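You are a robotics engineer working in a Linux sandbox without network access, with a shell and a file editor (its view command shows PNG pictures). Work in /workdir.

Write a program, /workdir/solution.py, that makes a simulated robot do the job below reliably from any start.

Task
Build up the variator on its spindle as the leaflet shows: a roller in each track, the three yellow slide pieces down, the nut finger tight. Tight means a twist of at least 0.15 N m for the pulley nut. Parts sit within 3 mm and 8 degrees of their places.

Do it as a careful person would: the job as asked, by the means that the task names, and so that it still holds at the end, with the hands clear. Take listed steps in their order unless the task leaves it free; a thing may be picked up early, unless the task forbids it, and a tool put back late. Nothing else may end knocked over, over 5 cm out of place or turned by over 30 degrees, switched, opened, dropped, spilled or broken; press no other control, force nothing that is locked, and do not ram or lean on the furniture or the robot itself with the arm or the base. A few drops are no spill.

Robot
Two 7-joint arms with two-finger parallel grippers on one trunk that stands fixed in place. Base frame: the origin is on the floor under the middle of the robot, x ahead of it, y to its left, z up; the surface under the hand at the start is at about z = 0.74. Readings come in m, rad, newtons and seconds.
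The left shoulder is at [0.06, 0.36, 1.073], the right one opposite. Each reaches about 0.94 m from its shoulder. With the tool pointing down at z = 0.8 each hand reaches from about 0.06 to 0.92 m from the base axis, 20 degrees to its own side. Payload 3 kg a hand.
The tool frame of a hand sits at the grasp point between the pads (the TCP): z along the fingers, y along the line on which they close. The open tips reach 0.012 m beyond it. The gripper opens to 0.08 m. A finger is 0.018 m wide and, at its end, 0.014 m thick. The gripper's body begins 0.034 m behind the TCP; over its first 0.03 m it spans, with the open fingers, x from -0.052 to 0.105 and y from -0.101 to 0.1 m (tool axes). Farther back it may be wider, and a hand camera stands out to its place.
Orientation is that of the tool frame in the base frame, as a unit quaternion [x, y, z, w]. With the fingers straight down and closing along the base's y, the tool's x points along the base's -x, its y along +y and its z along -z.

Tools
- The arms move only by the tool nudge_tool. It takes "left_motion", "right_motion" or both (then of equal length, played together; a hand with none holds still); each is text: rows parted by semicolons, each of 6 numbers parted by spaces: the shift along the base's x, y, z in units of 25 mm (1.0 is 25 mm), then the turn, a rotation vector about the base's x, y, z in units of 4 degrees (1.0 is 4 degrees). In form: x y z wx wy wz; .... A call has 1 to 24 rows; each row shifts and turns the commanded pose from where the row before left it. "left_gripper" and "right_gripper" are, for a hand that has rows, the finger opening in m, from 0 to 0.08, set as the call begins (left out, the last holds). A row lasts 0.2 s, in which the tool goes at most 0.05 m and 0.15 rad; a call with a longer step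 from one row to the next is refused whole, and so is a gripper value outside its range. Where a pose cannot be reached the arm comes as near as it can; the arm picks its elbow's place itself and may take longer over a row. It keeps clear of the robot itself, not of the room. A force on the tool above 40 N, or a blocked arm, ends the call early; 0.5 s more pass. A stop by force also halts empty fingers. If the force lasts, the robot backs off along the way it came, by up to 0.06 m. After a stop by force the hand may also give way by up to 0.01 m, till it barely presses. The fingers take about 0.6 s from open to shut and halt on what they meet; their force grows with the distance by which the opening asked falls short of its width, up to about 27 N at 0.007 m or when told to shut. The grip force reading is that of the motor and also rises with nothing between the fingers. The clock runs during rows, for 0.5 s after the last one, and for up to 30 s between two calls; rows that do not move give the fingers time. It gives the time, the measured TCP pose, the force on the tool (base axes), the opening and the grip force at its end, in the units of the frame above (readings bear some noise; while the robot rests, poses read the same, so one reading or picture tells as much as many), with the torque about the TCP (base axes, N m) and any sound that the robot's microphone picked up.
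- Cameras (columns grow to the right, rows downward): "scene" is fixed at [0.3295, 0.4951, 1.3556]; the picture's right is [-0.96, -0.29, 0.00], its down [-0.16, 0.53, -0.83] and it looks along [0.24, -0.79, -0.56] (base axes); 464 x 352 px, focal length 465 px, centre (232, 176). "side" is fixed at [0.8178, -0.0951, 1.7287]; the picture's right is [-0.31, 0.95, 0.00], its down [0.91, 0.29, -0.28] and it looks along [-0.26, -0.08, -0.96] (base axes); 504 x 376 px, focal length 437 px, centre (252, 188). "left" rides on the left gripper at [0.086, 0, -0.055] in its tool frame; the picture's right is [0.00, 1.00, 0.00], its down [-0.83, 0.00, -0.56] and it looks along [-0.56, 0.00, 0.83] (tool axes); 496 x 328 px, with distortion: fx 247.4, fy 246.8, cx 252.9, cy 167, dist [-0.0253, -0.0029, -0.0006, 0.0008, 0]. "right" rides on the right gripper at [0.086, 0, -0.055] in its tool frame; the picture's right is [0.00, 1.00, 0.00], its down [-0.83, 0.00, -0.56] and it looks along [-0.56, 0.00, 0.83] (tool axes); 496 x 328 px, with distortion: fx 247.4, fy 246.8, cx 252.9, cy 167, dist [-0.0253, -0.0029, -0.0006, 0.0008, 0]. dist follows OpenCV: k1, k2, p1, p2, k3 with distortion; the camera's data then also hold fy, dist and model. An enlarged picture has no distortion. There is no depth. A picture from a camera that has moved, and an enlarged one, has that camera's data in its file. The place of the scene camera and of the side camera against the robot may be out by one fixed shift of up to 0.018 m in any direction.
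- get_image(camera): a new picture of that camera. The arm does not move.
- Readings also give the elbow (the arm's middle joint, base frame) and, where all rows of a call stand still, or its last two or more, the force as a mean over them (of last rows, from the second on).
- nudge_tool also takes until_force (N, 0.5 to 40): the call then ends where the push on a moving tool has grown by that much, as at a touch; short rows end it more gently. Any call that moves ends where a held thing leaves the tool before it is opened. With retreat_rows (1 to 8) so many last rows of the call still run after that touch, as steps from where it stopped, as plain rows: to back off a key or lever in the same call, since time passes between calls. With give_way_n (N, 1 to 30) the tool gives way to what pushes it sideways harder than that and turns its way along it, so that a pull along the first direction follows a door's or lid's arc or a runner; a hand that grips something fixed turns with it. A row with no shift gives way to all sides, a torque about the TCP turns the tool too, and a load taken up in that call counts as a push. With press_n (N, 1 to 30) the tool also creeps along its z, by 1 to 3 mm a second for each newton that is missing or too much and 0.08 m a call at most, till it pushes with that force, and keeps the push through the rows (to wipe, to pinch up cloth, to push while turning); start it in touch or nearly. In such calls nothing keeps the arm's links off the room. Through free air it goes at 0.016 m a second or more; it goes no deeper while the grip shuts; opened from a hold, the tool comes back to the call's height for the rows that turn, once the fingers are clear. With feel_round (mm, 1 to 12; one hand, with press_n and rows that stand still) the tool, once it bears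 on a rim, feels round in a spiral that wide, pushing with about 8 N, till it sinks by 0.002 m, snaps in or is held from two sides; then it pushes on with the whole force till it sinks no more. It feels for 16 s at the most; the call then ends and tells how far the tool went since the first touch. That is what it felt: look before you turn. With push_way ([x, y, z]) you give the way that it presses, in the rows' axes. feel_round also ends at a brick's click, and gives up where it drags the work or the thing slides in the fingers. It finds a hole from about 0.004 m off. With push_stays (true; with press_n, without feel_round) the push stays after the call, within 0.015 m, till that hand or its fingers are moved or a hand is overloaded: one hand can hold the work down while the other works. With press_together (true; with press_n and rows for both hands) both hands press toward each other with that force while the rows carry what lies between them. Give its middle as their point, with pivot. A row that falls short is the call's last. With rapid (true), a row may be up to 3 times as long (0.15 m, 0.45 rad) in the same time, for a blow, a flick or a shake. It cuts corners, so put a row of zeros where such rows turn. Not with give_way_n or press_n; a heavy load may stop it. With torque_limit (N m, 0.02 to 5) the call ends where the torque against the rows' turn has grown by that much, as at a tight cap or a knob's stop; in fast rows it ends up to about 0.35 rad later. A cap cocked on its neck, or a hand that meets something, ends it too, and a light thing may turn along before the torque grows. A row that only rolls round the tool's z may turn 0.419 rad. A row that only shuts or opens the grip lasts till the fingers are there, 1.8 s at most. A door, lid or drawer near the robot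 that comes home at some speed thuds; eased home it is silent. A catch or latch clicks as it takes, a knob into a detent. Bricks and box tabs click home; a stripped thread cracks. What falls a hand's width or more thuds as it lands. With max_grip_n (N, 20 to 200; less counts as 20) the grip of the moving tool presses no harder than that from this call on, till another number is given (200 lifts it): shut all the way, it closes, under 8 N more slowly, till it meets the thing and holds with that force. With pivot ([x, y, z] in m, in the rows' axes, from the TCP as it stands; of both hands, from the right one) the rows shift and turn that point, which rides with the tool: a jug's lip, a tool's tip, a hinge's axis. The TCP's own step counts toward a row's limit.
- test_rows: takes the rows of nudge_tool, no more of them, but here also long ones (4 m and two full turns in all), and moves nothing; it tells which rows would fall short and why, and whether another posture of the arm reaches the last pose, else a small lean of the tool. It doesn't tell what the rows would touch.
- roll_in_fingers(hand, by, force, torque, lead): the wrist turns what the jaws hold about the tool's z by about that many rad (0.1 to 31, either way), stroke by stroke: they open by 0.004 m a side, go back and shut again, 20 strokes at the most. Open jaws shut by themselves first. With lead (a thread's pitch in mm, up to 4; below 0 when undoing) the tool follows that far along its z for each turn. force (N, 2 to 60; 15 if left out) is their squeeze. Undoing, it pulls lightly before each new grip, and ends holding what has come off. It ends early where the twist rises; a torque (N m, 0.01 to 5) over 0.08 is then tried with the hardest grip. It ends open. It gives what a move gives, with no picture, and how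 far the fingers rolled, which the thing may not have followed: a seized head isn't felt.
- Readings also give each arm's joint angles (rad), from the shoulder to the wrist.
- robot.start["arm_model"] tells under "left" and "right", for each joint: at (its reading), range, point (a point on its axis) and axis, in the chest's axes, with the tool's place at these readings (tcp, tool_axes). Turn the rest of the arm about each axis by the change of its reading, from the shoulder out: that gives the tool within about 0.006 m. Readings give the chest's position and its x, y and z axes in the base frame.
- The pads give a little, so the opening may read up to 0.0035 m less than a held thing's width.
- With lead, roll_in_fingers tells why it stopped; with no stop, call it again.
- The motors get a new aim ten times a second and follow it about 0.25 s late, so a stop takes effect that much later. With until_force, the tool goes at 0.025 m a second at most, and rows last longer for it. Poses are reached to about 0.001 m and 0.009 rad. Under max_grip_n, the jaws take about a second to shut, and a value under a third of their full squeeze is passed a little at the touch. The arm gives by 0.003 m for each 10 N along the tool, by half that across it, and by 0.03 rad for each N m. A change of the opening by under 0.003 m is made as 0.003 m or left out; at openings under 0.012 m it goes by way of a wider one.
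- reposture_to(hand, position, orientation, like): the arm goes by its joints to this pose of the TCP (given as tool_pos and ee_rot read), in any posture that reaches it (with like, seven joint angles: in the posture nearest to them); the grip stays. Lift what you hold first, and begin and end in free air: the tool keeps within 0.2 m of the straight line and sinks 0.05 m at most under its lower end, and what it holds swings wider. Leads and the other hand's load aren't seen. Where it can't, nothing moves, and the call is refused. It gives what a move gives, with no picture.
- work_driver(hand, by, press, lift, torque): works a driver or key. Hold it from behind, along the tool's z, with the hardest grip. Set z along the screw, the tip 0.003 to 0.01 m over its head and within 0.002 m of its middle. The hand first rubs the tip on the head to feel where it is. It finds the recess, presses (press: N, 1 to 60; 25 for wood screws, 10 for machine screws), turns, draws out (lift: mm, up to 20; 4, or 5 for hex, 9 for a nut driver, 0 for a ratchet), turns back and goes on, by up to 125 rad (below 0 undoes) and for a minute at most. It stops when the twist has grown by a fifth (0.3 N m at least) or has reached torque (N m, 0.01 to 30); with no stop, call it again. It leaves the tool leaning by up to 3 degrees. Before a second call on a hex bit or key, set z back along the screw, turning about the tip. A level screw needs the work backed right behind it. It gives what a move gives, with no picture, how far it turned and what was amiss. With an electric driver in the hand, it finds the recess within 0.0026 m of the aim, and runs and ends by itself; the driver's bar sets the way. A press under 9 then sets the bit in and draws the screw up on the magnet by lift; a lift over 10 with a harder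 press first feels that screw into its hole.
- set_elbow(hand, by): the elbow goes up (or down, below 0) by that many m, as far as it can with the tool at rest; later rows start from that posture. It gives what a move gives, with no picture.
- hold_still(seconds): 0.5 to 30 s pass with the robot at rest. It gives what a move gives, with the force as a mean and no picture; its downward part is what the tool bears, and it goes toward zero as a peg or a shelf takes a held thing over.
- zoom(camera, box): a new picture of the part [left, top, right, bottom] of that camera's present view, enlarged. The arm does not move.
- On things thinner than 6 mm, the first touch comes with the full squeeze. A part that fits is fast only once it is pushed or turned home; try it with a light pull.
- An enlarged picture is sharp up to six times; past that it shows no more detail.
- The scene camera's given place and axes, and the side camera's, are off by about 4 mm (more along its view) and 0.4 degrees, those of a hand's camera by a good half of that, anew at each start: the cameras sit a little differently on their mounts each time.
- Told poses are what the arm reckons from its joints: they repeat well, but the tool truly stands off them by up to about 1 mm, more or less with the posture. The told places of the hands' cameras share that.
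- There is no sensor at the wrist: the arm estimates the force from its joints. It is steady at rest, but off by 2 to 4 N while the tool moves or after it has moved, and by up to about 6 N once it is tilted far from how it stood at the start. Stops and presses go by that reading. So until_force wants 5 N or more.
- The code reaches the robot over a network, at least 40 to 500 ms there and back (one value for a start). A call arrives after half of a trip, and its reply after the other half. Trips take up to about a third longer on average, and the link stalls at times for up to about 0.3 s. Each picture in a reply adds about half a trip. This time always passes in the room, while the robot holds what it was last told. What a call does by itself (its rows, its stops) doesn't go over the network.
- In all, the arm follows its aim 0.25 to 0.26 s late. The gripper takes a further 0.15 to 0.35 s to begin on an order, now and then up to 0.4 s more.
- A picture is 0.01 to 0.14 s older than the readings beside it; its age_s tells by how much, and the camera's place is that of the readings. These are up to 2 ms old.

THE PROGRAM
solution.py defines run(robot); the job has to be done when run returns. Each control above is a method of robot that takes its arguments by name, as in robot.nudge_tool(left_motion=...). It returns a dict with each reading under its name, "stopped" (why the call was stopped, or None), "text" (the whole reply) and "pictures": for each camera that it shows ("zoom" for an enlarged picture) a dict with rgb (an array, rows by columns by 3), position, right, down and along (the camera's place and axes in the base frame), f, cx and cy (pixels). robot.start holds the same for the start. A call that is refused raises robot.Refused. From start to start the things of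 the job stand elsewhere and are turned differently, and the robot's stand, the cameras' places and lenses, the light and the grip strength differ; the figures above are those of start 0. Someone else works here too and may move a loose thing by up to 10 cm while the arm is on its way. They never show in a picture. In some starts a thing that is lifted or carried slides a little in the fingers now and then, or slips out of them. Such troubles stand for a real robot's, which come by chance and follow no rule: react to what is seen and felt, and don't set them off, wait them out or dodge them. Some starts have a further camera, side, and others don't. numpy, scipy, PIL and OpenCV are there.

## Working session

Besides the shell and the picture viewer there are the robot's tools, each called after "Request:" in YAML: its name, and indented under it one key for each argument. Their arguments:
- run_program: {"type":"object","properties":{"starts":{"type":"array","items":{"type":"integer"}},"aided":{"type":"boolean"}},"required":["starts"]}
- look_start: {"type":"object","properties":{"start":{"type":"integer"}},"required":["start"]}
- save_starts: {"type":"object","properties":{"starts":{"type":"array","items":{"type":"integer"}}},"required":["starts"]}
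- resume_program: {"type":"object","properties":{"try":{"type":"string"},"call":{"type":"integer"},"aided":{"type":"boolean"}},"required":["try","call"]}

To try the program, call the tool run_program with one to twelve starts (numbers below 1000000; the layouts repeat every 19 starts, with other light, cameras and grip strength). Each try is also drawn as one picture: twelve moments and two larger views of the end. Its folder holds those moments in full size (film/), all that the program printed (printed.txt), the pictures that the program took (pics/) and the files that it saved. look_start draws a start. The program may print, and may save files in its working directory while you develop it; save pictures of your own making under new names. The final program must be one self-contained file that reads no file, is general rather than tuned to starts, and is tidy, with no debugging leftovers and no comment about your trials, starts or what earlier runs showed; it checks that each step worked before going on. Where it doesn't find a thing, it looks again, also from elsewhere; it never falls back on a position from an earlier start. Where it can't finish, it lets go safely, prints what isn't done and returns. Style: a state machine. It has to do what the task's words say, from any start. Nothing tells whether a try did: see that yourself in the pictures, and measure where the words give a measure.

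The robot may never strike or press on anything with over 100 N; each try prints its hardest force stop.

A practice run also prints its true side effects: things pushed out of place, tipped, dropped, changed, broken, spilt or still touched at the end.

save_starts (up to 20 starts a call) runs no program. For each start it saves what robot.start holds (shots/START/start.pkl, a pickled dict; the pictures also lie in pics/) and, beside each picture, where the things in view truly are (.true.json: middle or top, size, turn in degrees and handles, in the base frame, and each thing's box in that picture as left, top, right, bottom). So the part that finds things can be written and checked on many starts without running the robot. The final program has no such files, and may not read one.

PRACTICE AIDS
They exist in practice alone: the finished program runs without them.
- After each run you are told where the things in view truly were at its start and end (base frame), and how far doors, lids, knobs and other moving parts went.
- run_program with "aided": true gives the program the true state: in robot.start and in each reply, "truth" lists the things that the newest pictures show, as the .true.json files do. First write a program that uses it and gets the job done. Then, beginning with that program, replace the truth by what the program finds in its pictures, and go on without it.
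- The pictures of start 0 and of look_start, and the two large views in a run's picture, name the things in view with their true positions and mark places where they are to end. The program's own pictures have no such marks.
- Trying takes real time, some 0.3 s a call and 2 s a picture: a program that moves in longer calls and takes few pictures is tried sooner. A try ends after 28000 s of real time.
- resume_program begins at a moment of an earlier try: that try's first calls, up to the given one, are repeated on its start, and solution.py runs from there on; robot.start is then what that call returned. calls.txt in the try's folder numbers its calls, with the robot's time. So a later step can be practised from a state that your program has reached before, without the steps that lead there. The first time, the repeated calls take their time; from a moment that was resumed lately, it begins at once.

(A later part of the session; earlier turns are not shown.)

```bash
cd /workdir; ls; ls dev; wc -l dev/p*.py dev/dbg.py; cat dev/p1_geometry.py dev/p2_shapes.py
```

```text
dev
pics
runs
shots
solution.py
start0
build.sh
dbg.py
dv.py
e1.py
e10.py
e2.py
e3.py
e4.py
e5.py
e6.py
e7.py
e8.py
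e9.py
ed.py
lg.sh
lib0.py
m1.py
m2.py
m3.py
m4.py
m5.py
mont.py
o1.py
o2.py
o3.py
o4.py
o5.py
o6.py
o7.py
o8.py
o9.py
off.py
p1_geometry.py
p2_shapes.py
p3_seeing.py
p4_arm.py
p5_bench.py
p6_planner.py
p7_job.py
t1.py
t2.py
t3.py
vis.py
  190 dev/p1_geometry.py
  242 dev/p2_shapes.py
  256 dev/p3_seeing.py
  192 dev/p4_arm.py
  238 dev/p5_bench.py
  219 dev/p6_planner.py
  466 dev/p7_job.py
   79 dev/dbg.py
 1882 total
"""Builds up a variator on its spindle with the right arm.

The hand camera is calibrated on the spindle, every part is found by matching its shape to the
edges in enlarged pictures, and a state machine takes the parts through the leaflet's steps:
boss, sliding sheave, six rollers, ramp plate, three slide pieces, washer, nut.
"""
import itertools
from collections import namedtuple
from dataclasses import dataclass, field
from functools import cached_property

import cv2
import numpy as np
from scipy.spatial.transform import Rotation

MM = 0.001
DEG = np.pi / 180
UP = np.array([0.0, 0.0, 1.0])


# ---------------------------------------------------------------- geometry

def unit(v):
    v = np.asarray(v, float)
    return v / np.maximum(np.linalg.norm(v, axis=-1, keepdims=True), 1e-12)


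def pose(position=(0, 0, 0), turn=(0, 0, 0)):
    """A 4 x 4 pose, or a stack of them, from positions and rotation vectors."""
    position, turn = np.broadcast_arrays(np.asarray(position, float), np.asarray(turn, float))
    T = np.tile(np.eye(4), position.shape[:-1] + (1, 1))
    T[..., :3, :3] = Rotation.from_rotvec(np.array(turn)).as_matrix()
    T[..., :3, 3] = position
    return T


def frame(position, axes):
    """A pose from a position and its three axes."""
    return pose(position, Rotation.from_matrix(np.array(axes, float).T).as_rotvec())


def upright(x, y, z, yaw=0.0):
    return pose((x, y, z), (0, 0, yaw))


def inverse(T):
    return np.linalg.inv(T)


def carry(T, points):
    shift = T[:3, 3] if T.ndim == 2 else T[:, None, :3, 3]
    return np.asarray(points) @ np.swapaxes(T[..., :3, :3], -1, -2) + shift


def stepped(T, step):
    """T shifted by step[:3] and turned about its own origin by step[3:], in the outer axes."""
    moved = pose(T[:3, 3] + step[:3], step[3:])
    moved[:3, :3] = moved[:3, :3] @ T[:3, :3]
    return moved


def wrapped(angle, period=2 * np.pi):
    return (angle + period / 2) % period - period / 2


def yaw_of(T):
    return np.arctan2(T[..., 1, 0] - T[..., 0, 1], T[..., 0, 0] + T[..., 1, 1])


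def tilt_of(T):
    return np.arccos(np.clip(T[..., 2, 2], -1, 1))


def difference(T, U):
    """The step that takes T to U."""
    turn = Rotation.from_matrix(U[..., :3, :3] @ np.swapaxes(T[..., :3, :3], -1, -2)).as_rotvec()
    return np.concatenate([U[..., :3, 3] - T[..., :3, 3], turn], axis=-1)


def turn_onto(a, b):
    """The least turn that takes the direction a to b, as a rotation vector."""
    axis = np.cross(a, b) + (1e-9, 0, 0)
    return unit(axis) * np.arctan2(np.linalg.norm(axis), np.dot(a, b))


def raised(T, height):
    return pose(np.multiply.outer(height, UP)) @ T


def ring(radius, z, count=48):
    a = np.arange(count) * 2 * np.pi / count
    return np.c_[radius * np.cos(a), radius * np.sin(a), np.full(count, float(z))]


def lathe(profile, count=48):
    return np.array([ring(r, z, count) for r, z in profile])


def capped(rings):
    rings = np.array(rings, float)
    ends = [np.broadcast_to(r.mean(0), r.shape)[None] for r in (rings[0], rings[-1])]
    return np.concatenate([ends[0], rings, ends[1]])


def rectangle(x0, x1, y0, y1, z):
    return [(x0, y0, z), (x1, y0, z), (x1, y1, z), (x0, y1, z)]


def block(x0, x1, y0, y1, z0, z1):
    return capped([rectangle(x0, x1, y0, y1, z0), rectangle(x0, x1, y0, y1, z1)])


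def spun(solid, degrees):
    return carry(upright(0, 0, 0, np.radians(degrees)), solid)


class Shape:
    """A body made of lofts (stacks of rings, in mm), with the edges that a camera can see of it.

    Its paint, if it has one, shows on at least the share of it that cover gives.
    """

    def __init__(self, solids, spacing, paint=None, cover=1.0):
        ends, normals, triangles = [], [], []
        for solid in solids:
            a = np.asarray(solid, float) * MM
            b = np.roll(a, -1, 1)
            n = unit(np.cross(b[1:] - a[:-1], a[1:] - b[:-1]))
            ends += [np.stack([a[1:-1], b[1:-1]], 2), np.stack([a[:-1], a[1:]], 2)]
            normals += [np.stack([n[:-1], n[1:]], 2), np.stack([np.roll(n, 1, 1), n], 2)]
            triangles += [np.stack([a[:-1], b[:-1], b[1:]], 2), np.stack([a[:-1], b[1:], a[1:]], 2)]
        ends = np.concatenate([e.reshape(-1, 2, 3) for e in ends])
        normals = np.concatenate([n.reshape(-1, 2, 3) for n in normals])
        triangles = np.concatenate([t.reshape(-1, 3, 3) for t in triangles])
        area = np.linalg.norm(np.cross(triangles[:, 1] - triangles[:, 0], triangles[:, 2] - triangles[:, 0]), axis=1)
        self.triangles = triangles[area > 1e-11]
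        self.corners = np.unique(self.triangles.reshape(-1, 3).round(6), axis=0)
        self.middle = (self.corners.min(0) + self.corners.max(0)) / 2
        self.radius = np.linalg.norm(self.corners - self.middle, axis=1).max()
        run = ends[:, 1] - ends[:, 0]
        length = np.linalg.norm(run, axis=1)
        bend = np.sum(normals[:, 0] * normals[:, 1], axis=1)
        real = (length > 1e-5) & (bend < 0.9999) & (np.linalg.norm(normals, axis=2).min(1) > 0.5)
        counts = np.where(real, np.maximum(1, np.round(length / (spacing * MM))), 0).astype(int)
        edge = np.repeat(np.arange(len(ends)), counts)
        share = (np.arange(len(edge)) - np.repeat(np.cumsum(counts) - counts, counts) + 0.5) / counts[edge]
        self.points = ends[edge, 0] + run[edge] * share[:, None]
        self.tangents = unit(run[edge])
        self.normals = normals[edge]
        self.crease = bend[edge] < 0.9
        self.paint, self.cover = paint, cover
        self.inside = None if paint is None else self.middle + 0.85 * (self.skin(5) - self.middle)

    def skin(self, spacing):
        """Points all over the surface, about spacing (mm) apart."""
        points = [self.corners]
        for triangle in self.triangles:
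            count = int(2 * np.ptp(triangle, axis=0).max() / (spacing * MM)) + 1
            u, v = np.triu_indices(count + 1)
            points.append(np.c_[u, v - u, count - v] @ triangle / count)
        points = np.concatenate(points)
        return points[np.unique(np.round(points / (spacing * MM)), axis=0, return_index=True)[1]]

    def edges(self, T, eye):
        """Indices of the edge points that the body itself does not hide from the eye."""
        facing = np.einsum('ijk,ik->ij', self.normals, self.points - carry(inverse(T), eye))
        index = np.flatnonzero((facing[:, 0] * facing[:, 1] < 0) | self.crease)
        return index[~self.hides(T, eye, carry(T, self.points[index]))]

    def hides(self, T, eye, points):
        """Which of the points lie behind the body, seen from the eye."""
        to_body = inverse(T)
        eye = carry(to_body, eye)
        rays = carry(to_body, points) - eye
        near = np.linalg.norm(np.cross(unit(rays), self.middle - eye), axis=1) < self.radius
        hidden = np.zeros(len(rays), bool)
        if near.any():
            hidden[near] = self.depth(eye, rays[near]) < 0.997
        return hidden

    def depth(self, eye, rays):
        """How far along each ray, in its own lengths, the body is first met."""
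        a, b, c = (self.triangles - eye).transpose(1, 0, 2)
        sides = [np.cross(a, b), np.cross(b, c), np.cross(c, a)]
        volume = np.sum(a * sides[1], axis=1)
        u, v, w = [rays.astype(np.float32) @ (s * np.sign(volume)[:, None]).T.astype(np.float32) for s in sides]
        ray, face = np.nonzero((u > 0) & (v > 0) & (w > 0))
        depth = np.full(len(rays), np.inf)
        np.minimum.at(depth, ray, np.abs(volume[face]) / (u[ray, face] + v[ray, face] + w[ray, face]))
        return depth


# ---------------------------------------------------------------- the shapes of the things, in mm

def fixture_solids():
    return [lathe([(0, 20), (55, 20), (55, 23), (7, 32), (7, 72), (6, 75), (6, 90), (4.55, 92), (0, 92)], 96),
            block(-49.7, 49.7, -49.7, 49.7, 0, 11.8)]


def boss_solids():
    return [lathe([(7.3, 0.85), (8.15, 0), (9.8, 0), (11.1, 1.3), (11.1, 28.8), (9.8, 30.1), (8.15, 30.1),
                   (7.3, 29.25), (7.3, 0.85)])]


def rib_solids():
    rib = capped([rectangle(43, 53, -2, 2, 12.5), rectangle(43, 53, -2, 2, 38), rectangle(44, 53, -1, 1, 40)])
    return [spun(rib, angle) for angle in (0, 120, 240)]


def sheave_solids():
    """The guide ribs stand at 0, 120 and 240 degrees, the roller tracks at 30 degrees from them."""
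    solids = [lathe([(11.3, 0), (16, 0), (55, 10.5), (55, 30.2), (51.9, 30.2), (51.9, 11.5), (16, 11.5), (16, 28.2),
                     (15.4, 28.8), (11.3, 28.8), (11.3, 0)], 72)]
    ramp = capped([[(31, y, 11.5), (51.5, y, 11.5), (51.5, y, 29)] for y in (-7.6, 7.6)])
    for angle in range(30, 390, 60):
        solids += [spun(solid, angle) for solid in
                   (block(16, 51, 7.6, 8.9, 11.5, 22.3), block(16, 51, -8.9, -7.6, 11.5, 22.3), ramp)]
    return solids + rib_solids()


def roller_solids():
    """The axis lies along y, through the origin."""
    tube = lathe([(3.5, -7.1), (8.35, -7.1), (9.15, -6.3), (9.15, 6.3), (8.35, 7.1), (3.5, 7.1), (3.5, -7.1)], 40)
    return [carry(pose(turn=(90 * DEG, 0, 0)), tube)]


def plate_solids():
    """The notches lie at 0, 120 and 240 degrees."""
    side = np.arcsin(6.5 / 51)
    third = [(38.7, -6.5, 0), (38.7, 6.5, 0)]
    third += [(51 * np.cos(a), 51 * np.sin(a), 0) for a in np.linspace(side, 120 * DEG - side, 24)]
    outline = np.concatenate([spun(third, angle) for angle in (0, 120, 240)])
    inner, up = outline * 0.25, np.array([0, 0, 4.0])
    return [np.array([inner, outline, outline + up, inner + up]),
            lathe([(15, 3), (15, 4), (15, 13.5), (14.5, 14), (7.8, 14), (7.3, 13.5), (7.3, 0)])]


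def slide_solids():
    """The slot opens toward +x."""
    solids = [block(-7, -2.1, -8, 8, 6.3, 15),
              capped([rectangle(-4, -2.1, -4.8, 4.8, 0), rectangle(-5.4, -2.1, -6.1, 6.1, 2),
                      rectangle(-5.4, -2.1, -6.1, 6.1, 6.3)])]
    for k in (1, -1):
        solids += [block(-2.1, 6.5, 2.4 * k, 8 * k, 6.3, 15),
                   capped([rectangle(-2.1, 6.5, 3.1 * k, 4.8 * k, 0), rectangle(-2.1, 6.5, 2.4 * k, 6.1 * k, 2),
                           rectangle(-2.1, 6.5, 2.4 * k, 6.1 * k, 6.3)])]
    return solids


def washer_solids():
    return [lathe([(6.3, 0), (14, 0), (14, 3), (6.3, 3), (6.3, 0)])]


def nut_solids():
    """Two of the flats face +y and -y."""
    corner = 19 / np.sqrt(3)
    return [lathe([(6, 0), (13, 0), (13, 1.2), (11.8, 2.1), (6, 2.1)]),
            np.array([ring(9, 2, 6), ring(corner, 2.1, 6), ring(corner, 12.4, 6), ring(9, 12.4, 6)]),
            lathe([(9.4, 12.4), (8.9, 13), (6, 13), (6, 0)])]


def pad_solids():
    """One fingertip in the tool's axes, its face at y = 0."""
    return [capped([rectangle(-8.8, 8.8, y0, y1, -7), rectangle(-8.8, 8.8, y0, y1, 8.1), rectangle(-4.5, 4.5, y0, y1, 11)])
            for y0, y1 in ((0, 9.3), (9.3, 14.3))]


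def shank_solids():
    return [capped([rectangle(-9, 9, 8, 16, -7), rectangle(-11, 11, 19, 29, -25), rectangle(-11, 11, 12, 29, -38)])]


def palm_solids():
    return [block(-22, 22, -104, 104, -60, -34), block(-32, 32, -104, 104, -105, -60),
            block(-54, -28, -19, 19, -86, -44), block(74, 114, -16, 16, -88, -48), block(32, 74, -12, 12, -100, -64)]


def wrist_solids():
    return [lathe([(0, -270), (58, -270), (58, -105), (0, -105)], 16)]


FIXTURE = Shape(fixture_solids(), 1.6)
RIBS = Shape(rib_solids(), 0.8)
PAD = Shape(pad_solids(), 0.6)
FINGER = Shape([solid * (1.04, 1.02, 1.04) - (0, 0.2, 0) for solid in pad_solids() + shank_solids()], 2)
PALM = Shape(palm_solids(), 5)
TIP = 12.5 * MM
SPINDLE_TOP = 92 * MM
TIP_SKIN = PAD.skin(3.5) + (0, 0, TIP - PAD.corners[:, 2].max())
ARM_SKIN = np.concatenate([PALM.skin(9), Shape(wrist_solids(), 5).skin(30)])
SHANK_SKIN = Shape(shank_solids(), 2).skin(5)
FIXTURE_POSTS = [(0, 0, 0, 7, 92), (0, 0, 0, 30, 31), (0, 0, 0, 55, 27)]
FIXTURE_POSTS += [(x, y, 0, 10, 16) for x in (-41, 41) for y in (-41, 41)]


def both_fingers(points, gap):
    side = points + (0, gap / 2, 0)
    return np.concatenate([side, side * (1, -1, 1)])


# ---------------------------------------------------------------- the kinds of parts

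DOWN = pose(turn=(0, np.pi, 0))
MAT, GREY, GREEN, GOLD, WOOD, UNSEEN = range(6)
X, Y, Z = np.eye(3)
ALL_ROUND = ring(1, 0, 24)
Grip = namedtuple('Grip', 'centre axes width bite')


def pointing_down(position, yaw=0.0, pitch=0.0):
    """A tool pose; at yaw 0 the camera is on the robot's side, and a positive pitch lifts it."""
    return upright(*position, yaw) @ DOWN @ pose(turn=(0, pitch, 0))


@dataclass(eq=False)
class Kind:
    """What is known of one kind of part. Lengths are in mm and angles in degrees.

    grips: where the pads can take it, along which lines, and how far down the tips go past that place;
        it is fitted with the first one.
    posts: upright tubes (x, y, inner radius, outer radius, top) that enclose it.
    seat: the radius and the height of its place, from the foot of the fixture.
    entry, drop: how far above its place it begins to engage, and from how far it may be let go.
    period: the turn after which it looks the same; spin: the axis about which it is round.
    fallen: the directions that point up when it has fallen over.
    lean: how far it may lean on a rest; tipping: the tilt from which it still drops upright.
    """
    name: str
    shape: Shape
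    grips: list
    posts: list
    seat: tuple
    entry: float
    drop: float
    count: int = 1
    period: float = 0
    spin: np.ndarray = None
    fallen: tuple = ()
    lean: float = 0
    tipping: float = 5

    def __post_init__(self):
        self.skin = self.shape.skin(5)

    def up(self, T):
        """The direction in it that points up when it is ready to be fitted."""
        if self.spin is Y:
            return unit(UP - T[..., 2:3, 1] * T[..., :3, 1] + 1e-6 * T[..., :3, 2])
        return T[..., :3, 2] * (np.where(T[..., 2:3, 2] < 0, -1, 1) if self.spin is Z else 1)

    def askew(self, T):
        return np.arccos(np.clip(self.up(T)[..., 2], -1, 1))

    def plainest(self, T):
        """Among the poses in which a round part looks the same, the one with a level axis across it."""
        if self.spin is None:
            return T
        axis = T[:3, 1] if self.spin is Y else self.up(T)
        level = unit(np.cross(axis + 1e-6 * X, UP))
        axes = [level, axis, np.cross(level, axis)] if self.spin is Y else [np.cross(level, axis), level, axis]
        return frame(carry(T, self.shape.middle), axes) @ pose(-self.shape.middle)

    def standing(self, T, level):
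        """The pose moved up or down till the part bears on this level."""
        return raised(T, level - carry(T, self.shape.corners)[:, 2].min())

    def turned(self, T, turn):
        middle = carry(T, self.shape.middle)
        return pose(middle, turn) @ pose(-middle) @ T

    def at_rest(self, T, level):
        """The nearest pose in which it lies still on this level."""
        ups = [self.up(T)] + [T[:3, :3] @ unit(way) for way in self.fallen]
        return self.standing(self.turned(T, turn_onto(max(ups, key=lambda up: up[2]), UP)), level)

    def ways_to_lie(self, point, level):
        """Rough poses about a point, for all the ways in which it may lie on this level."""
        ready = [upright(0, 0, 0, yaw * DEG) for yaw in np.arange(0, self.period or 1, 12)]
        poses = ready + [pose(turn=self.lean * DEG * axis) @ T for T in ready for axis in ring(1, 0, 8) if self.lean]
        poses += [pose(turn=yaw * DEG * UP) @ pose(turn=turn_onto(unit(way), UP))
                  for way in self.fallen for yaw in (np.arange(0, 360, 15) if way is not self.spin else [0])]
        return [self.standing(pose(point - carry(T, self.shape.middle)) @ T, level) for T in poses]


BOSS = Kind('boss', Shape(boss_solids(), 0.8, GREY, 0.25),
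            [Grip((0, 0, 25), ALL_ROUND, 22, 5.5), Grip((0, 0, 5), [Y, -Y], 22, 5.5)],
            [(0, 0, 0, 11, 30)], seat=(0, 30.7), entry=62, drop=8, spin=Z, fallen=(X,), tipping=20)
SHEAVE = Kind('sliding sheave', Shape(sheave_solids(), 1.5, GREY, 0.6), [Grip((0, 0, 26.5), ALL_ROUND, 32, 3)],
              [(0, 0, 0, 16, 29), (0, 0, 0, 52, 22.3), (0, 0, 52, 55, 30.2)]
              + [(x, y, 0, 2.5, 40) for radius in (45, 48, 51) for x, y, _ in ring(radius, 0, 3)],
              seat=(0, 30.4), entry=62, drop=4, period=120)
ROLLER = Kind('roller', Shape(roller_solids(), 0.6, GREEN, 0.9),
              [Grip((-2.3, 0, 0), [Y, -Y], 14, -4), Grip((0, 0, 0), [Y, -Y], 14, 4), Grip((0, 0, 0), [X, -X], 18, 4),
               Grip((0, 0, 0), ALL_ROUND[:, (0, 2, 1)], 18, 3)],
              [(x, y, 0, 5.7, 9) for x in (-4.5, 4.5) for y in (-3.2, 3.2)],
              seat=(28, 50.4), entry=14, drop=6.5, count=6, period=180, spin=Y, fallen=(Y, -Y), tipping=25)
PLATE = Kind('ramp plate', Shape(plate_solids(), 1.2, GREY, 0.7), [Grip((0, 0, 10), ALL_ROUND, 30, 4)],
             [(0, 0, 0, 51, 4), (0, 0, 0, 15, 14)], seat=(0, 60.5), entry=32, drop=3, period=120, lean=7)
SLIDE = Kind('slide piece', Shape(slide_solids(), 0.6, GOLD, 0.9),
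             [Grip((0, 0, 11.5), [Y, -Y], 16, 3.2), Grip((-0.25, 0, 11.5), [X, -X], 13.5, 3.2)],
             [(x, y, 0, 4.8, 15) for x in (-3.4, 3) for y in (-4.2, 4.2)],
             seat=(44.6, 57.4), entry=14, drop=2.5, count=3, period=360, fallen=(X, -X, Y, -Y, -Z), tipping=18)
WASHER = Kind('washer', Shape(washer_solids(), 0.6, GREY, 0.6), [Grip((0, 0, 1.5), ALL_ROUND, 28, 4)],
              [(0, 0, 0, 14, 3)], seat=(0, 74.4), entry=18, drop=8, spin=Z, lean=28, tipping=30)
NUT = Kind('nut', Shape(nut_solids(), 0.6, GOLD, 0.65), [Grip((0, 0, 7.5), ALL_ROUND[2::4], 19, 3.8)],
           [(0, 0, 0, 11, 13), (0, 0, 0, 13, 2)], seat=(0, 77.3), entry=15, drop=10.5, period=60,
           fallen=(-Z, (0, 0.96, -0.28)), tipping=40)
STEPS = [BOSS, SHEAVE, ROLLER, PLATE, SLIDE, WASHER, NUT]


@dataclass(eq=False)
class Part:
    kind: Kind
    pose: np.ndarray
    seated: bool = False
    on_table: bool = True
    score: float = 1.0
    missed: list = field(default_factory=list)
    rechecks: int = 0

    @property
    def middle(self):
        return carry(self.pose, self.kind.shape.middle)

    def posts(self):
        """Upright tubes that enclose it, in the base frame."""
        if tilt_of(self.pose) < 4 * DEG:
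            posts = np.array(self.kind.posts) * MM
            places = carry(self.pose, posts[:, (0, 1, 4)])
            return np.c_[places[:, :2], posts[:, 2:4], places[:, 2]]
        corners = carry(self.pose, self.kind.shape.corners)
        radius = np.linalg.norm((corners - self.middle)[:, :2], axis=1).max()
        return np.array([[*self.middle[:2], 0, radius, corners[:, 2].max()]])
```

```bash
cd /workdir; cat dev/p3_seeing.py dev/p4_arm.py
```

```text
# ---------------------------------------------------------------- seeing

Fit = namedtuple('Fit', 'pose score')
HEADINGS = 8
SURE = 0.28
BEYOND_DOUBT = 0.4
TINTS = [(MAT, (0, 0)), (GREY, (-0.18, -0.12)), (GREEN, (0.42, 0.28)), (GOLD, (-0.35, 0.72)), (GOLD, (-0.24, 0.26)),
         (WOOD, (-0.40, 0.18))]


class View:
    """A picture with the pose of its camera."""

    def __init__(self, picture, mount_error, mat_tint=None):
        self.rgb = np.asarray(picture['rgb'])
        self.height, self.width = self.rgb.shape[:2]
        self.told = frame(picture['position'], [picture['right'], picture['down'], picture['along']])
        self.focal = np.array([picture['f'], picture.get('fy', picture['f'])], float)
        self.centre = np.array([picture['cx'], picture['cy']], float) - 0.5
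        self.dist = np.array(picture.get('dist', np.zeros(5)), float)
        exposure = 100 / max(np.median(self.rgb), 30)
        self.smooth = cv2.GaussianBlur(16 * np.sqrt(self.rgb.astype(np.float32) * np.float32(exposure) + 6), (0, 0), 0.9)
        self.grain = float(np.median(np.linalg.norm(self.smooth[1:] - self.smooth[:-1], axis=2)))
        self.mat_tint = mat_tint
        self.screens = []
        self.correct(mount_error)

    def correct(self, mount_error):
        self.T = self.told @ mount_error
        self.eye = self.T[:3, 3]

    def project(self, points):
        p = (np.asarray(points, float) - self.eye) @ self.T[:3, :3]
        z = np.maximum(p[..., 2], 1e-3)
        x, y = p[..., 0] / z, p[..., 1] / z
        if self.dist.any():
            k1, k2, p1, p2, k3 = self.dist[:5]
            r2 = np.minimum(x * x + y * y, 2.5)
            gain = 1 + r2 * (k1 + r2 * (k2 + r2 * k3))
            x, y = (x * gain + 2 * p1 * x * y + p2 * (r2 + 2 * x * x),
                    y * gain + 2 * p2 * x * y + p1 * (r2 + 2 * y * y))
        return np.stack([x, y], -1) * self.focal + self.centre

    def rays(self, pixels):
        xy = (np.asarray(pixels, float).reshape(-1, 2) - self.centre) / self.focal
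        if self.dist.any():
            xy = cv2.undistortPoints(xy[:, None], np.eye(3), self.dist)[:, 0]
        return np.c_[xy, np.ones(len(xy))] @ self.T[:3, :3].T

    def on_level(self, pixels, z):
        rays = self.rays(pixels)
        return self.eye + rays * ((z - self.eye[2]) / rays[:, 2])[:, None]

    def pixels_per_m(self, point):
        return self.focal[0] / ((point - self.eye) @ self.T[:3, 2])

    def inside(self, pixels, margin=2):
        return np.all((pixels >= margin) & (pixels <= np.array([self.width, self.height]) - 1 - margin), axis=-1)

    @staticmethod
    def sample(image, pixels):
        grid = np.asarray(pixels, np.float32)
        return cv2.remap(image, grid[..., 0], grid[..., 1], cv2.INTER_LINEAR, borderMode=cv2.BORDER_REPLICATE)

    def tint(self):
        """The colour without its brightness: the logarithms of green over red and of green over blue."""
        light = np.log(cv2.GaussianBlur(self.rgb.astype(np.float32), (0, 0), 1.2) + 8)
        return light[..., 1:2] - light[..., ::2]

    @cached_property
    def paints(self):
        """For each pixel, the paint whose tint is nearest, given how the mat looks in this light."""
        names, tints = zip(*TINTS)
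        misses = self.tint()[:, :, None] - np.float32(np.add(tints, self.mat_tint))
        return np.uint8(names)[np.argmin(np.sum(misses ** 2, axis=3), axis=2)]

    def trust(self, slope):
        """From 0 to 1: how surely a slope of the picture's colour is an edge."""
        excess = np.maximum(slope - self.grain - 0.3, 0)
        return excess / (excess + 2.0)

    def shows(self, points):
        """Which of the points are in the picture and behind none of its screens."""
        shown = self.inside(self.project(points), 3)
        for shape, place in self.screens:
            shown[shown] = ~shape.hides(place, self.eye, points[shown])
        return shown

    def outline(self, shape, T):
        """The shape's edge points in sight: their places, their pixels and their normals in the picture."""
        index = shape.edges(T, self.eye)
        index = index[self.shows(carry(T, shape.points[index]))]
        points = carry(T, shape.points[index])
        pixels = self.project(points)
        along = unit(self.project(points + 1e-4 * shape.tangents[index] @ T[:3, :3].T) - pixels)
        return points, pixels, np.c_[-along[:, 1], along[:, 0]]

    def find_edges(self, pixels, normal, reach):
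        """Along each normal: the offset to the picture's edge, and the trust in that edge."""
        if not len(pixels):
            return np.zeros(0), np.zeros(0)
        along = np.c_[normal[:, 1], -normal[:, 0]]
        steps = np.arange(-reach - 1.5, reach + 1.6, 0.5)
        line = pixels[:, None] + steps[None, :, None] * normal[:, None]
        profile = sum(self.sample(self.smooth, line + k * along[:, None]) for k in (-2, -1, 0, 1, 2)) / 5
        slope = np.linalg.norm(profile[:, 2:] - profile[:, :-2], axis=2)
        left, mid, right = slope[:, :-2], slope[:, 1:-1], slope[:, 2:]
        offsets = steps[2:-2]
        merit = np.where((mid >= left) & (mid > right), self.trust(mid), 0)
        best = np.argmax(merit * np.exp(-0.5 * (offsets / reach) ** 2), axis=1)
        pick = np.arange(len(best)), best
        fine = 0.25 * (left[pick] - right[pick]) / np.minimum(left[pick] - 2 * mid[pick] + right[pick], -1e-6)
        return offsets[best] + np.clip(fine, -0.5, 0.5), merit[pick]

    @cached_property
    def headings(self):
        """Half-size maps of the evidence for an edge, one for each direction of its normal."""
        gx, gy = (cv2.Sobel(self.smooth, cv2.CV_32F, *order) / 8 for order in ((1, 0), (0, 1)))
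        maps = []
        for angle in np.arange(HEADINGS) * np.pi / HEADINGS:
            c, s = np.float32(np.cos(angle)), np.float32(np.sin(angle))
            across, along = np.linalg.norm(gx * c + gy * s, axis=2), np.linalg.norm(gy * c - gx * s, axis=2)
            evidence = self.trust(across) * across ** 2 / (across ** 2 + 4 * along ** 2 + 1e-6)
            maps.append(cv2.GaussianBlur(evidence, (0, 0), 1.5)[::2, ::2])
        return np.array(maps)

    def painted(self, shape, T):
        """From 0 to 1: how fully the picture has the shape's paint where the pose puts it."""
        if shape.paint is None:
            return 1.0
        points = carry(T, shape.inside[::1 + len(shape.inside) // 200])
        columns, rows = np.round(self.project(points[self.shows(points)])).astype(int).T
        return min(1.0, np.sum(self.paints[rows, columns] == shape.paint) / max(len(rows), 8) / shape.cover)


def slide_over(view, shape, T, radius):
    """The best match among all level shifts of a pose up to radius."""
    _, pixels, normal = view.outline(shape, T)
    if len(pixels) < 20:
        return Fit(T, 0.0)
    keep = slice(None, None, 1 + len(pixels) // 250)
    heading = np.round(np.arctan2(normal[keep, 1], normal[keep, 0]) / np.pi * HEADINGS).astype(int) % HEADINGS
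    middle = carry(T, shape.middle)
    span = int(radius * view.pixels_per_m(middle) / 2) + 1
    padded = np.pad(view.headings, ((0, 0), (span, span + 1), (span, span + 1)))
    total = np.zeros((2 * span + 1, 2 * span + 1), np.float32)
    for k, (u, v) in zip(heading, np.round(pixels[keep] / 2).astype(int)):
        total += padded[k, v:v + 2 * span + 1, u:u + 2 * span + 1]
    row, column = np.unravel_index(np.argmax(total), total.shape)
    moved = view.on_level(view.project(middle) + 2 * (np.array([column, row]) - span), middle[2])[0]
    T = pose(moved - middle) @ T
    return Fit(T, float(total[row, column]) / len(heading) * view.painted(shape, T))


def robust_step(jacobian, residual, weight, scale, prior, offset):
    """A least-squares step that lets stray edges go and keeps near the prior (given as inverse spreads)."""
    step = np.zeros(jacobian.shape[1])
    for _ in range(5):
        w = weight / (1 + ((residual - jacobian @ step) / scale) ** 2) / scale ** 2
        step = np.linalg.solve(jacobian.T @ (jacobian * w[:, None]) + prior.T @ prior,
                               jacobian.T @ (w * residual) - prior.T @ prior @ offset)
    return step


def edge_terms(view, shape, T, reach, pivot):
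    """How the shape's edges miss the picture's, and how a shift and a turn about pivot would move them."""
    points, pixels, normal = view.outline(shape, T)
    offset, trust = view.find_edges(pixels, normal, reach)
    gradient = np.stack([np.sum((view.project(points + 1e-5 * axis) - pixels) * normal, axis=1) / 1e-5
                         for axis in np.eye(3)], axis=1)
    jacobian = np.c_[gradient, np.cross(points - pivot, gradient)]
    return jacobian, offset, trust * min(1, 80 / max(len(points), 1))


def agreement(view, shape, T):
    """From 0 to 1: how well the picture shows the shape's edges and paint where they should be."""
    _, pixels, normal = view.outline(shape, T)
    if len(pixels) < 20:
        return 0.0
    offset, trust = view.find_edges(pixels, normal, 3)
    width = max(0.9, 0.16 * MM * view.pixels_per_m(T[:3, 3]))
    return float(np.mean(trust * np.exp(-0.5 * (offset / width) ** 2))) * view.painted(shape, T)


def refine(views, shape, T, slack, axes=np.eye(3), spin=None):
    """Fits the shape's edges to the pictures; slack gives the spreads (mm, degrees) of the start pose in axes."""
    spread = np.array(slack, float) * (MM, MM, MM, DEG, DEG, DEG)
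    prior = np.kron(np.eye(2), axes.T) / spread[:, None]
    if spin is not None:
        prior = np.vstack([prior, np.r_[0, 0, 0, T[:3, :3] @ spin] / (0.01 * DEG)])
    total = np.zeros(6)
    for reach in (10, 7, 5, 4, 3, 2):
        pivot = carry(T, shape.middle)
        terms = [edge_terms(view, shape, T, reach, pivot) for view in views]
        jacobian, offset, weight = (np.concatenate(column) for column in zip(*terms))
        step = robust_step(jacobian, offset, weight, reach / 4, prior, total)
        total += step
        T = pose(pivot + step[:3], step[3:]) @ pose(-pivot) @ T
    return Fit(T, float(np.mean([agreement(view, shape, T) for view in views])))


def best_fit(view, shape, poses, radius, slack, axes=np.eye(3), spin=None, tries=3):
    """Slides each pose over the picture and refines the most promising ones."""
    rough = sorted((slide_over(view, shape, T, radius) for T in poses), key=lambda fit: -fit.score)
    fits = [refine([view], shape, fit.pose, slack, axes, spin) for fit in rough[:tries]]
    return max(fits, key=lambda fit: fit.score)


FREE = (6, 6, 6, 10, 10, 10)
LEVEL = (6, 6, 0.01, 0.01, 0.01, 10)


def recognise(view, kind, point, level, table, radius, known=()):
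    """The best fit of a kind of part about a point, and whether it lies plainly on the table."""
    rough = sorted((slide_over(view, kind.shape, T, radius) for T in kind.ways_to_lie(point, level) + list(known)),
                   key=lambda fit: -fit.score)
    results = []
    for fit in rough[:6 if kind.fallen or kind.lean else 3]:
        fit = refine([view], kind.shape, fit.pose, FREE, spin=kind.spin)
        results.append((fit, False))
        lying = kind.at_rest(fit.pose, table)
        middle, height = carry(fit.pose, kind.shape.middle), carry(lying, kind.shape.middle)[2]
        if abs(middle[2] - height) < 0.04 * np.linalg.norm(middle - view.eye):
            lying = pose(view.on_level(view.project(middle), height)[0] - carry(lying, kind.shape.middle)) @ lying
            results.append((refine([view], kind.shape, lying, LEVEL, spin=kind.spin), True))
    return max(results, key=lambda result: result[0].score * (1.2 if result[1] else 1))


def calibrate(fixture_views, finger_views, fixture, mount_error):
    """The hand camera's true seat and the fixture's pose, from pictures of the fixture and of the fingertips."""
    prior = np.diag(1 / np.array([4 * MM] * 3 + [0.5 * DEG] * 3 + [20 * MM] * 3 + [5 * DEG]))
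    total = np.zeros(10)
    for reach in (24, 16, 10, 6, 4, 3, 2, 2):
        sights = [(view, FIXTURE, fixture) for view in fixture_views]
        sights += [(view, PAD, place) for view, places in finger_views for place in places]
        rows = []
        for view, shape, T in sights:
            view.correct(mount_error)
            by_camera, offset, weight = edge_terms(view, shape, T, reach, view.eye)
            by_fixture = np.zeros((len(offset), 4))
            if shape is FIXTURE:
                by_fixture[:, :3] = by_camera[:, :3]
                by_fixture[:, 3] = by_camera[:, 5] + np.cross(view.eye - T[:3, 3], by_camera[:, :3])[:, 2]
            else:
                weight = weight * 0.05
            rows.append((np.c_[-by_camera @ np.kron(np.eye(2), view.T[:3, :3]), by_fixture], offset, weight))
        jacobian, offset, weight = (np.concatenate(column) for column in zip(*rows))
        step = robust_step(jacobian, offset, weight, reach / 4, prior, total)
        total += step
        mount_error = mount_error @ pose(step[:3], step[3:6])
        fixture = stepped(fixture, np.r_[step[6:9], 0, 0, step[9]])
    for view in fixture_views:
        view.correct(mount_error)
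    return mount_error, Fit(fixture, min(agreement(view, FIXTURE, fixture) for view in fixture_views))


# ---------------------------------------------------------------- the arm

WIDE_OPEN = 0.08
TOUCH = 8.0


class Setback(Exception):
    """A step did not go as it should; the text says what was seen or felt."""


class Chain:
    """The joints of one arm. Its postures keep the elbow over the line from the shoulder to the wrist."""

    def __init__(self, start, side):
        model = start['arm_model'][side]
        chest = frame(start['chest position'], start['chest axes'])
        self.axes = unit(model['axis']) @ chest[:3, :3].T
        self.points = carry(chest, model['point'])
        self.tool = chest @ frame(model['tcp'], model['tool_axes'])
        self.angles = np.array(model['at'])
        self.low, self.high = (np.array(model['range']) + (0.08, -0.08)).T
        self.low[3] = 0.5
        self.shoulder = self.points[0]

    def forward(self, angles):
        """The tool poses for a stack of postures, and how each joint moves the tool there."""
        T = pose(np.zeros((len(angles), 3)))
        axes, points = [], []
        for axis, point, turn in zip(self.axes, self.points, (angles - self.angles).T):
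            axes.append(T[:, :3, :3] @ axis)
            points.append(carry(T, point[None])[:, 0])
            T = T @ pose(point, np.outer(turn, axis)) @ pose(-point)
        T = T @ self.tool
        return T, np.concatenate([np.cross(axes, T[:, :3, 3] - points), axes], axis=2).transpose(1, 2, 0)

    def solve(self, tools):
        """The postures for a stack of tool poses, and which of them the arm can take."""
        offset = tools[:, :3, 3] - 0.2 * tools[:, :3, 2] - self.shoulder
        bearing = np.arctan2(offset[:, 1], offset[:, 0])
        angles = np.tile([0, 0.4, 0, 2.0, 0, 0.8, 0], (len(tools), 1))
        angles[:, 0], angles[:, 2] = np.maximum(bearing, 0), np.minimum(bearing, 0)
        angles[:, 6] = bearing - yaw_of(tools @ DOWN)
        for _ in range(20):
            reached, jacobian = self.forward(angles)
            jacobian[:, :, 2] = 0
            miss = difference(reached, tools)
            across = np.swapaxes(jacobian, 1, 2)
            step = (across @ np.linalg.solve(jacobian @ across + 1e-5 * np.eye(6), miss[..., None]))[..., 0]
            angles += step / np.maximum(1, np.abs(step).max(1, keepdims=True) / 0.3)
        middle = (self.low[6] + self.high[6]) / 2
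        angles[:, 6] = wrapped(angles[:, 6] - middle) + middle
        within = np.all((angles > self.low) & (angles < self.high), axis=1) & (np.abs(angles[:, 4]) < 1.4)
        return angles, within & (np.abs(miss).max(1) < 0.3 * MM)


class Arm:
    """One arm with its gripper and its camera."""

    def __init__(self, robot, side):
        self.robot, self.side = robot, side
        self.reading = robot.start
        self.aim = self.tool
        self.held_gap = None
        self.chain = Chain(robot.start, side)
        self.mount_error, self.mat_tint = np.eye(4), None
        self.lens = View(robot.start['pictures'][side], self.mount_error)
        self.mount = inverse(self.tool) @ self.lens.told
        self.mount_samples = 1

    @property
    def tool(self):
        turn = Rotation.from_quat(self.reading[self.side + '_ee_rot']).as_rotvec()
        return pose(self.reading[self.side + '_tool_pos'], turn)

    @property
    def gap(self):
        return self.reading[self.side + '_finger_gap']

    @property
    def angles(self):
        return np.array(self.reading[self.side + '_joint angles'])

    def call(self, control, aim=None, **arguments):
        """Gives an order that leaves the tool at aim, if it runs to its end; tells why it stopped, or None."""
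        try:
            self.reading = getattr(self.robot, control)(**arguments)
        except self.robot.Refused as refusal:
            raise Setback(f'{control} was refused: {refusal}') from refusal
        stop = self.reading['stopped']
        short = any('out of reach' in key for key in self.reading)
        self.aim = self.tool if stop or short or aim is None else aim
        if self.held_gap and (self.gap < self.held_gap - 5 * MM or 'left the tool' in (stop or '')):
            self.held_gap = None
            raise Setback('the part left the fingers')
        return stop

    def play(self, path, opening=None, **options):
        """Runs through a list of tool poses; tells why it stopped early, or None."""
        if opening is not None:
            options[self.side + '_gripper'] = round(float(np.clip(opening, 0, WIDE_OPEN)), 4)
        for first in range(0, len(path), 24):
            poses = np.array([self.aim] + list(path[first:first + 24]))
            steps = difference(poses[:-1], poses[1:]) / np.repeat([0.025, 4 * DEG], 3)
            options[self.side + '_motion'] = '; '.join(' '.join(f'{value:.4f}' for value in step) for step in steps)
            stop = self.call('nudge_tool', poses[-1], **options)
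            if stop:
                return stop
        return None

    def line(self, target, stride):
        step = difference(self.aim, target)
        count = int(np.ceil(max(np.linalg.norm(step[:3]) / stride, np.linalg.norm(step[3:]) / 0.06, 1)))
        return [stepped(self.aim, step * (k + 1) / count) for k in range(count)]

    def expect(self, target, stop):
        miss = difference(self.tool, target)
        if stop or np.linalg.norm(miss[:3]) > 5 * MM or np.linalg.norm(miss[3:]) > 3 * DEG:
            raise Setback(stop or f'the hand ended {np.linalg.norm(miss[:3]) / MM:.0f} mm from its aim')

    def move(self, target, stride=15 * MM):
        """Goes straight through free air."""
        self.expect(target, self.play(self.line(target, stride)))

    def swing(self, target, angles):
        """Goes by the joints through free air."""
        turn = Rotation.from_matrix(target[:3, :3]).as_quat()
        self.expect(target, self.call('reposture_to', target, hand=self.side, position=target[:3, 3].tolist(),
                                      orientation=turn.tolist(), like=angles.tolist()))

    def creep(self, target):
        """Goes slowly, up to the target or to a touch that a second try confirms; tells whether it touched."""
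        for _ in range(4):
            before = self.tool[:3, 3]
            if not self.play(self.line(target, 4 * MM), until_force=TOUCH):
                return False
            if np.linalg.norm(self.tool[:3, 3] - before) < 1.5 * MM or np.linalg.norm(self.tool[:3, 3] - target[:3, 3]) < 3 * MM:
                break
        return True

    def settle(self, target, point):
        """Nudges the tool sideways till a point that rides with it reads right, against the joints' friction."""
        for _ in range(3):
            miss = (carry(target, point) - carry(self.tool, point)) * (1, 1, 0)
            if np.linalg.norm(miss) < 0.5 * MM:
                break
            self.move(pose(0.6 * miss) @ self.aim)

    def open_to(self, opening):
        self.held_gap = None
        self.play([self.aim], opening)

    def finger_poses(self, tool):
        half = self.gap / 2
        return [tool @ upright(0, half, 0), tool @ upright(0, -half, 0, np.pi)]

    def view_from(self, picture):
        view = View(picture, self.mount_error, self.mat_tint)
        view.tool = view.told @ inverse(self.mount)
        view.screens = [(FINGER, place) for place in self.finger_poses(view.tool)]
        return view

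    def look(self):
        return self.view_from(self.robot.get_image(camera=self.side)['pictures'][self.side])

    def zoom(self, box):
        reply = self.robot.zoom(camera=self.side, box=[int(round(side)) for side in box])
        return self.view_from(reply['pictures']['zoom'])

    def look_at(self, points, margin=4 * MM):
        """An enlarged picture that holds these points."""
        lens = self.lens
        lens.told = self.tool @ self.mount
        lens.correct(self.mount_error)
        pixels = lens.project(points).reshape(-1, 2)
        size = np.array([lens.width, lens.height], float)
        extent = np.ptp(pixels, axis=0) + 2 * margin * lens.pixels_per_m(np.reshape(points, (-1, 3)).mean(0))
        half = size * np.clip(np.max(extent / size), 1 / 6, 0.9) / 2
        middle = np.clip((pixels.min(0) + pixels.max(0)) / 2, half, size - half)
        return self.zoom(np.r_[middle - half, middle + half])

    def look_over(self):
        """Six enlarged pictures that cover the view down to the fingertips."""
        width, height = self.lens.width, self.lens.height
        return [self.zoom([left * width, top * height, (left + 0.4) * width, (top + 0.4) * height])
                for top in (0, 0.31) for left in (0, 0.3, 0.6)]

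    def learn_mount(self, view):
        """Averages the camera's told place on the hand over the pictures, as single readings are rounded."""
        self.mount_samples += 1
        self.mount = stepped(self.mount, difference(self.mount, inverse(self.tool) @ view.told) / self.mount_samples)
```

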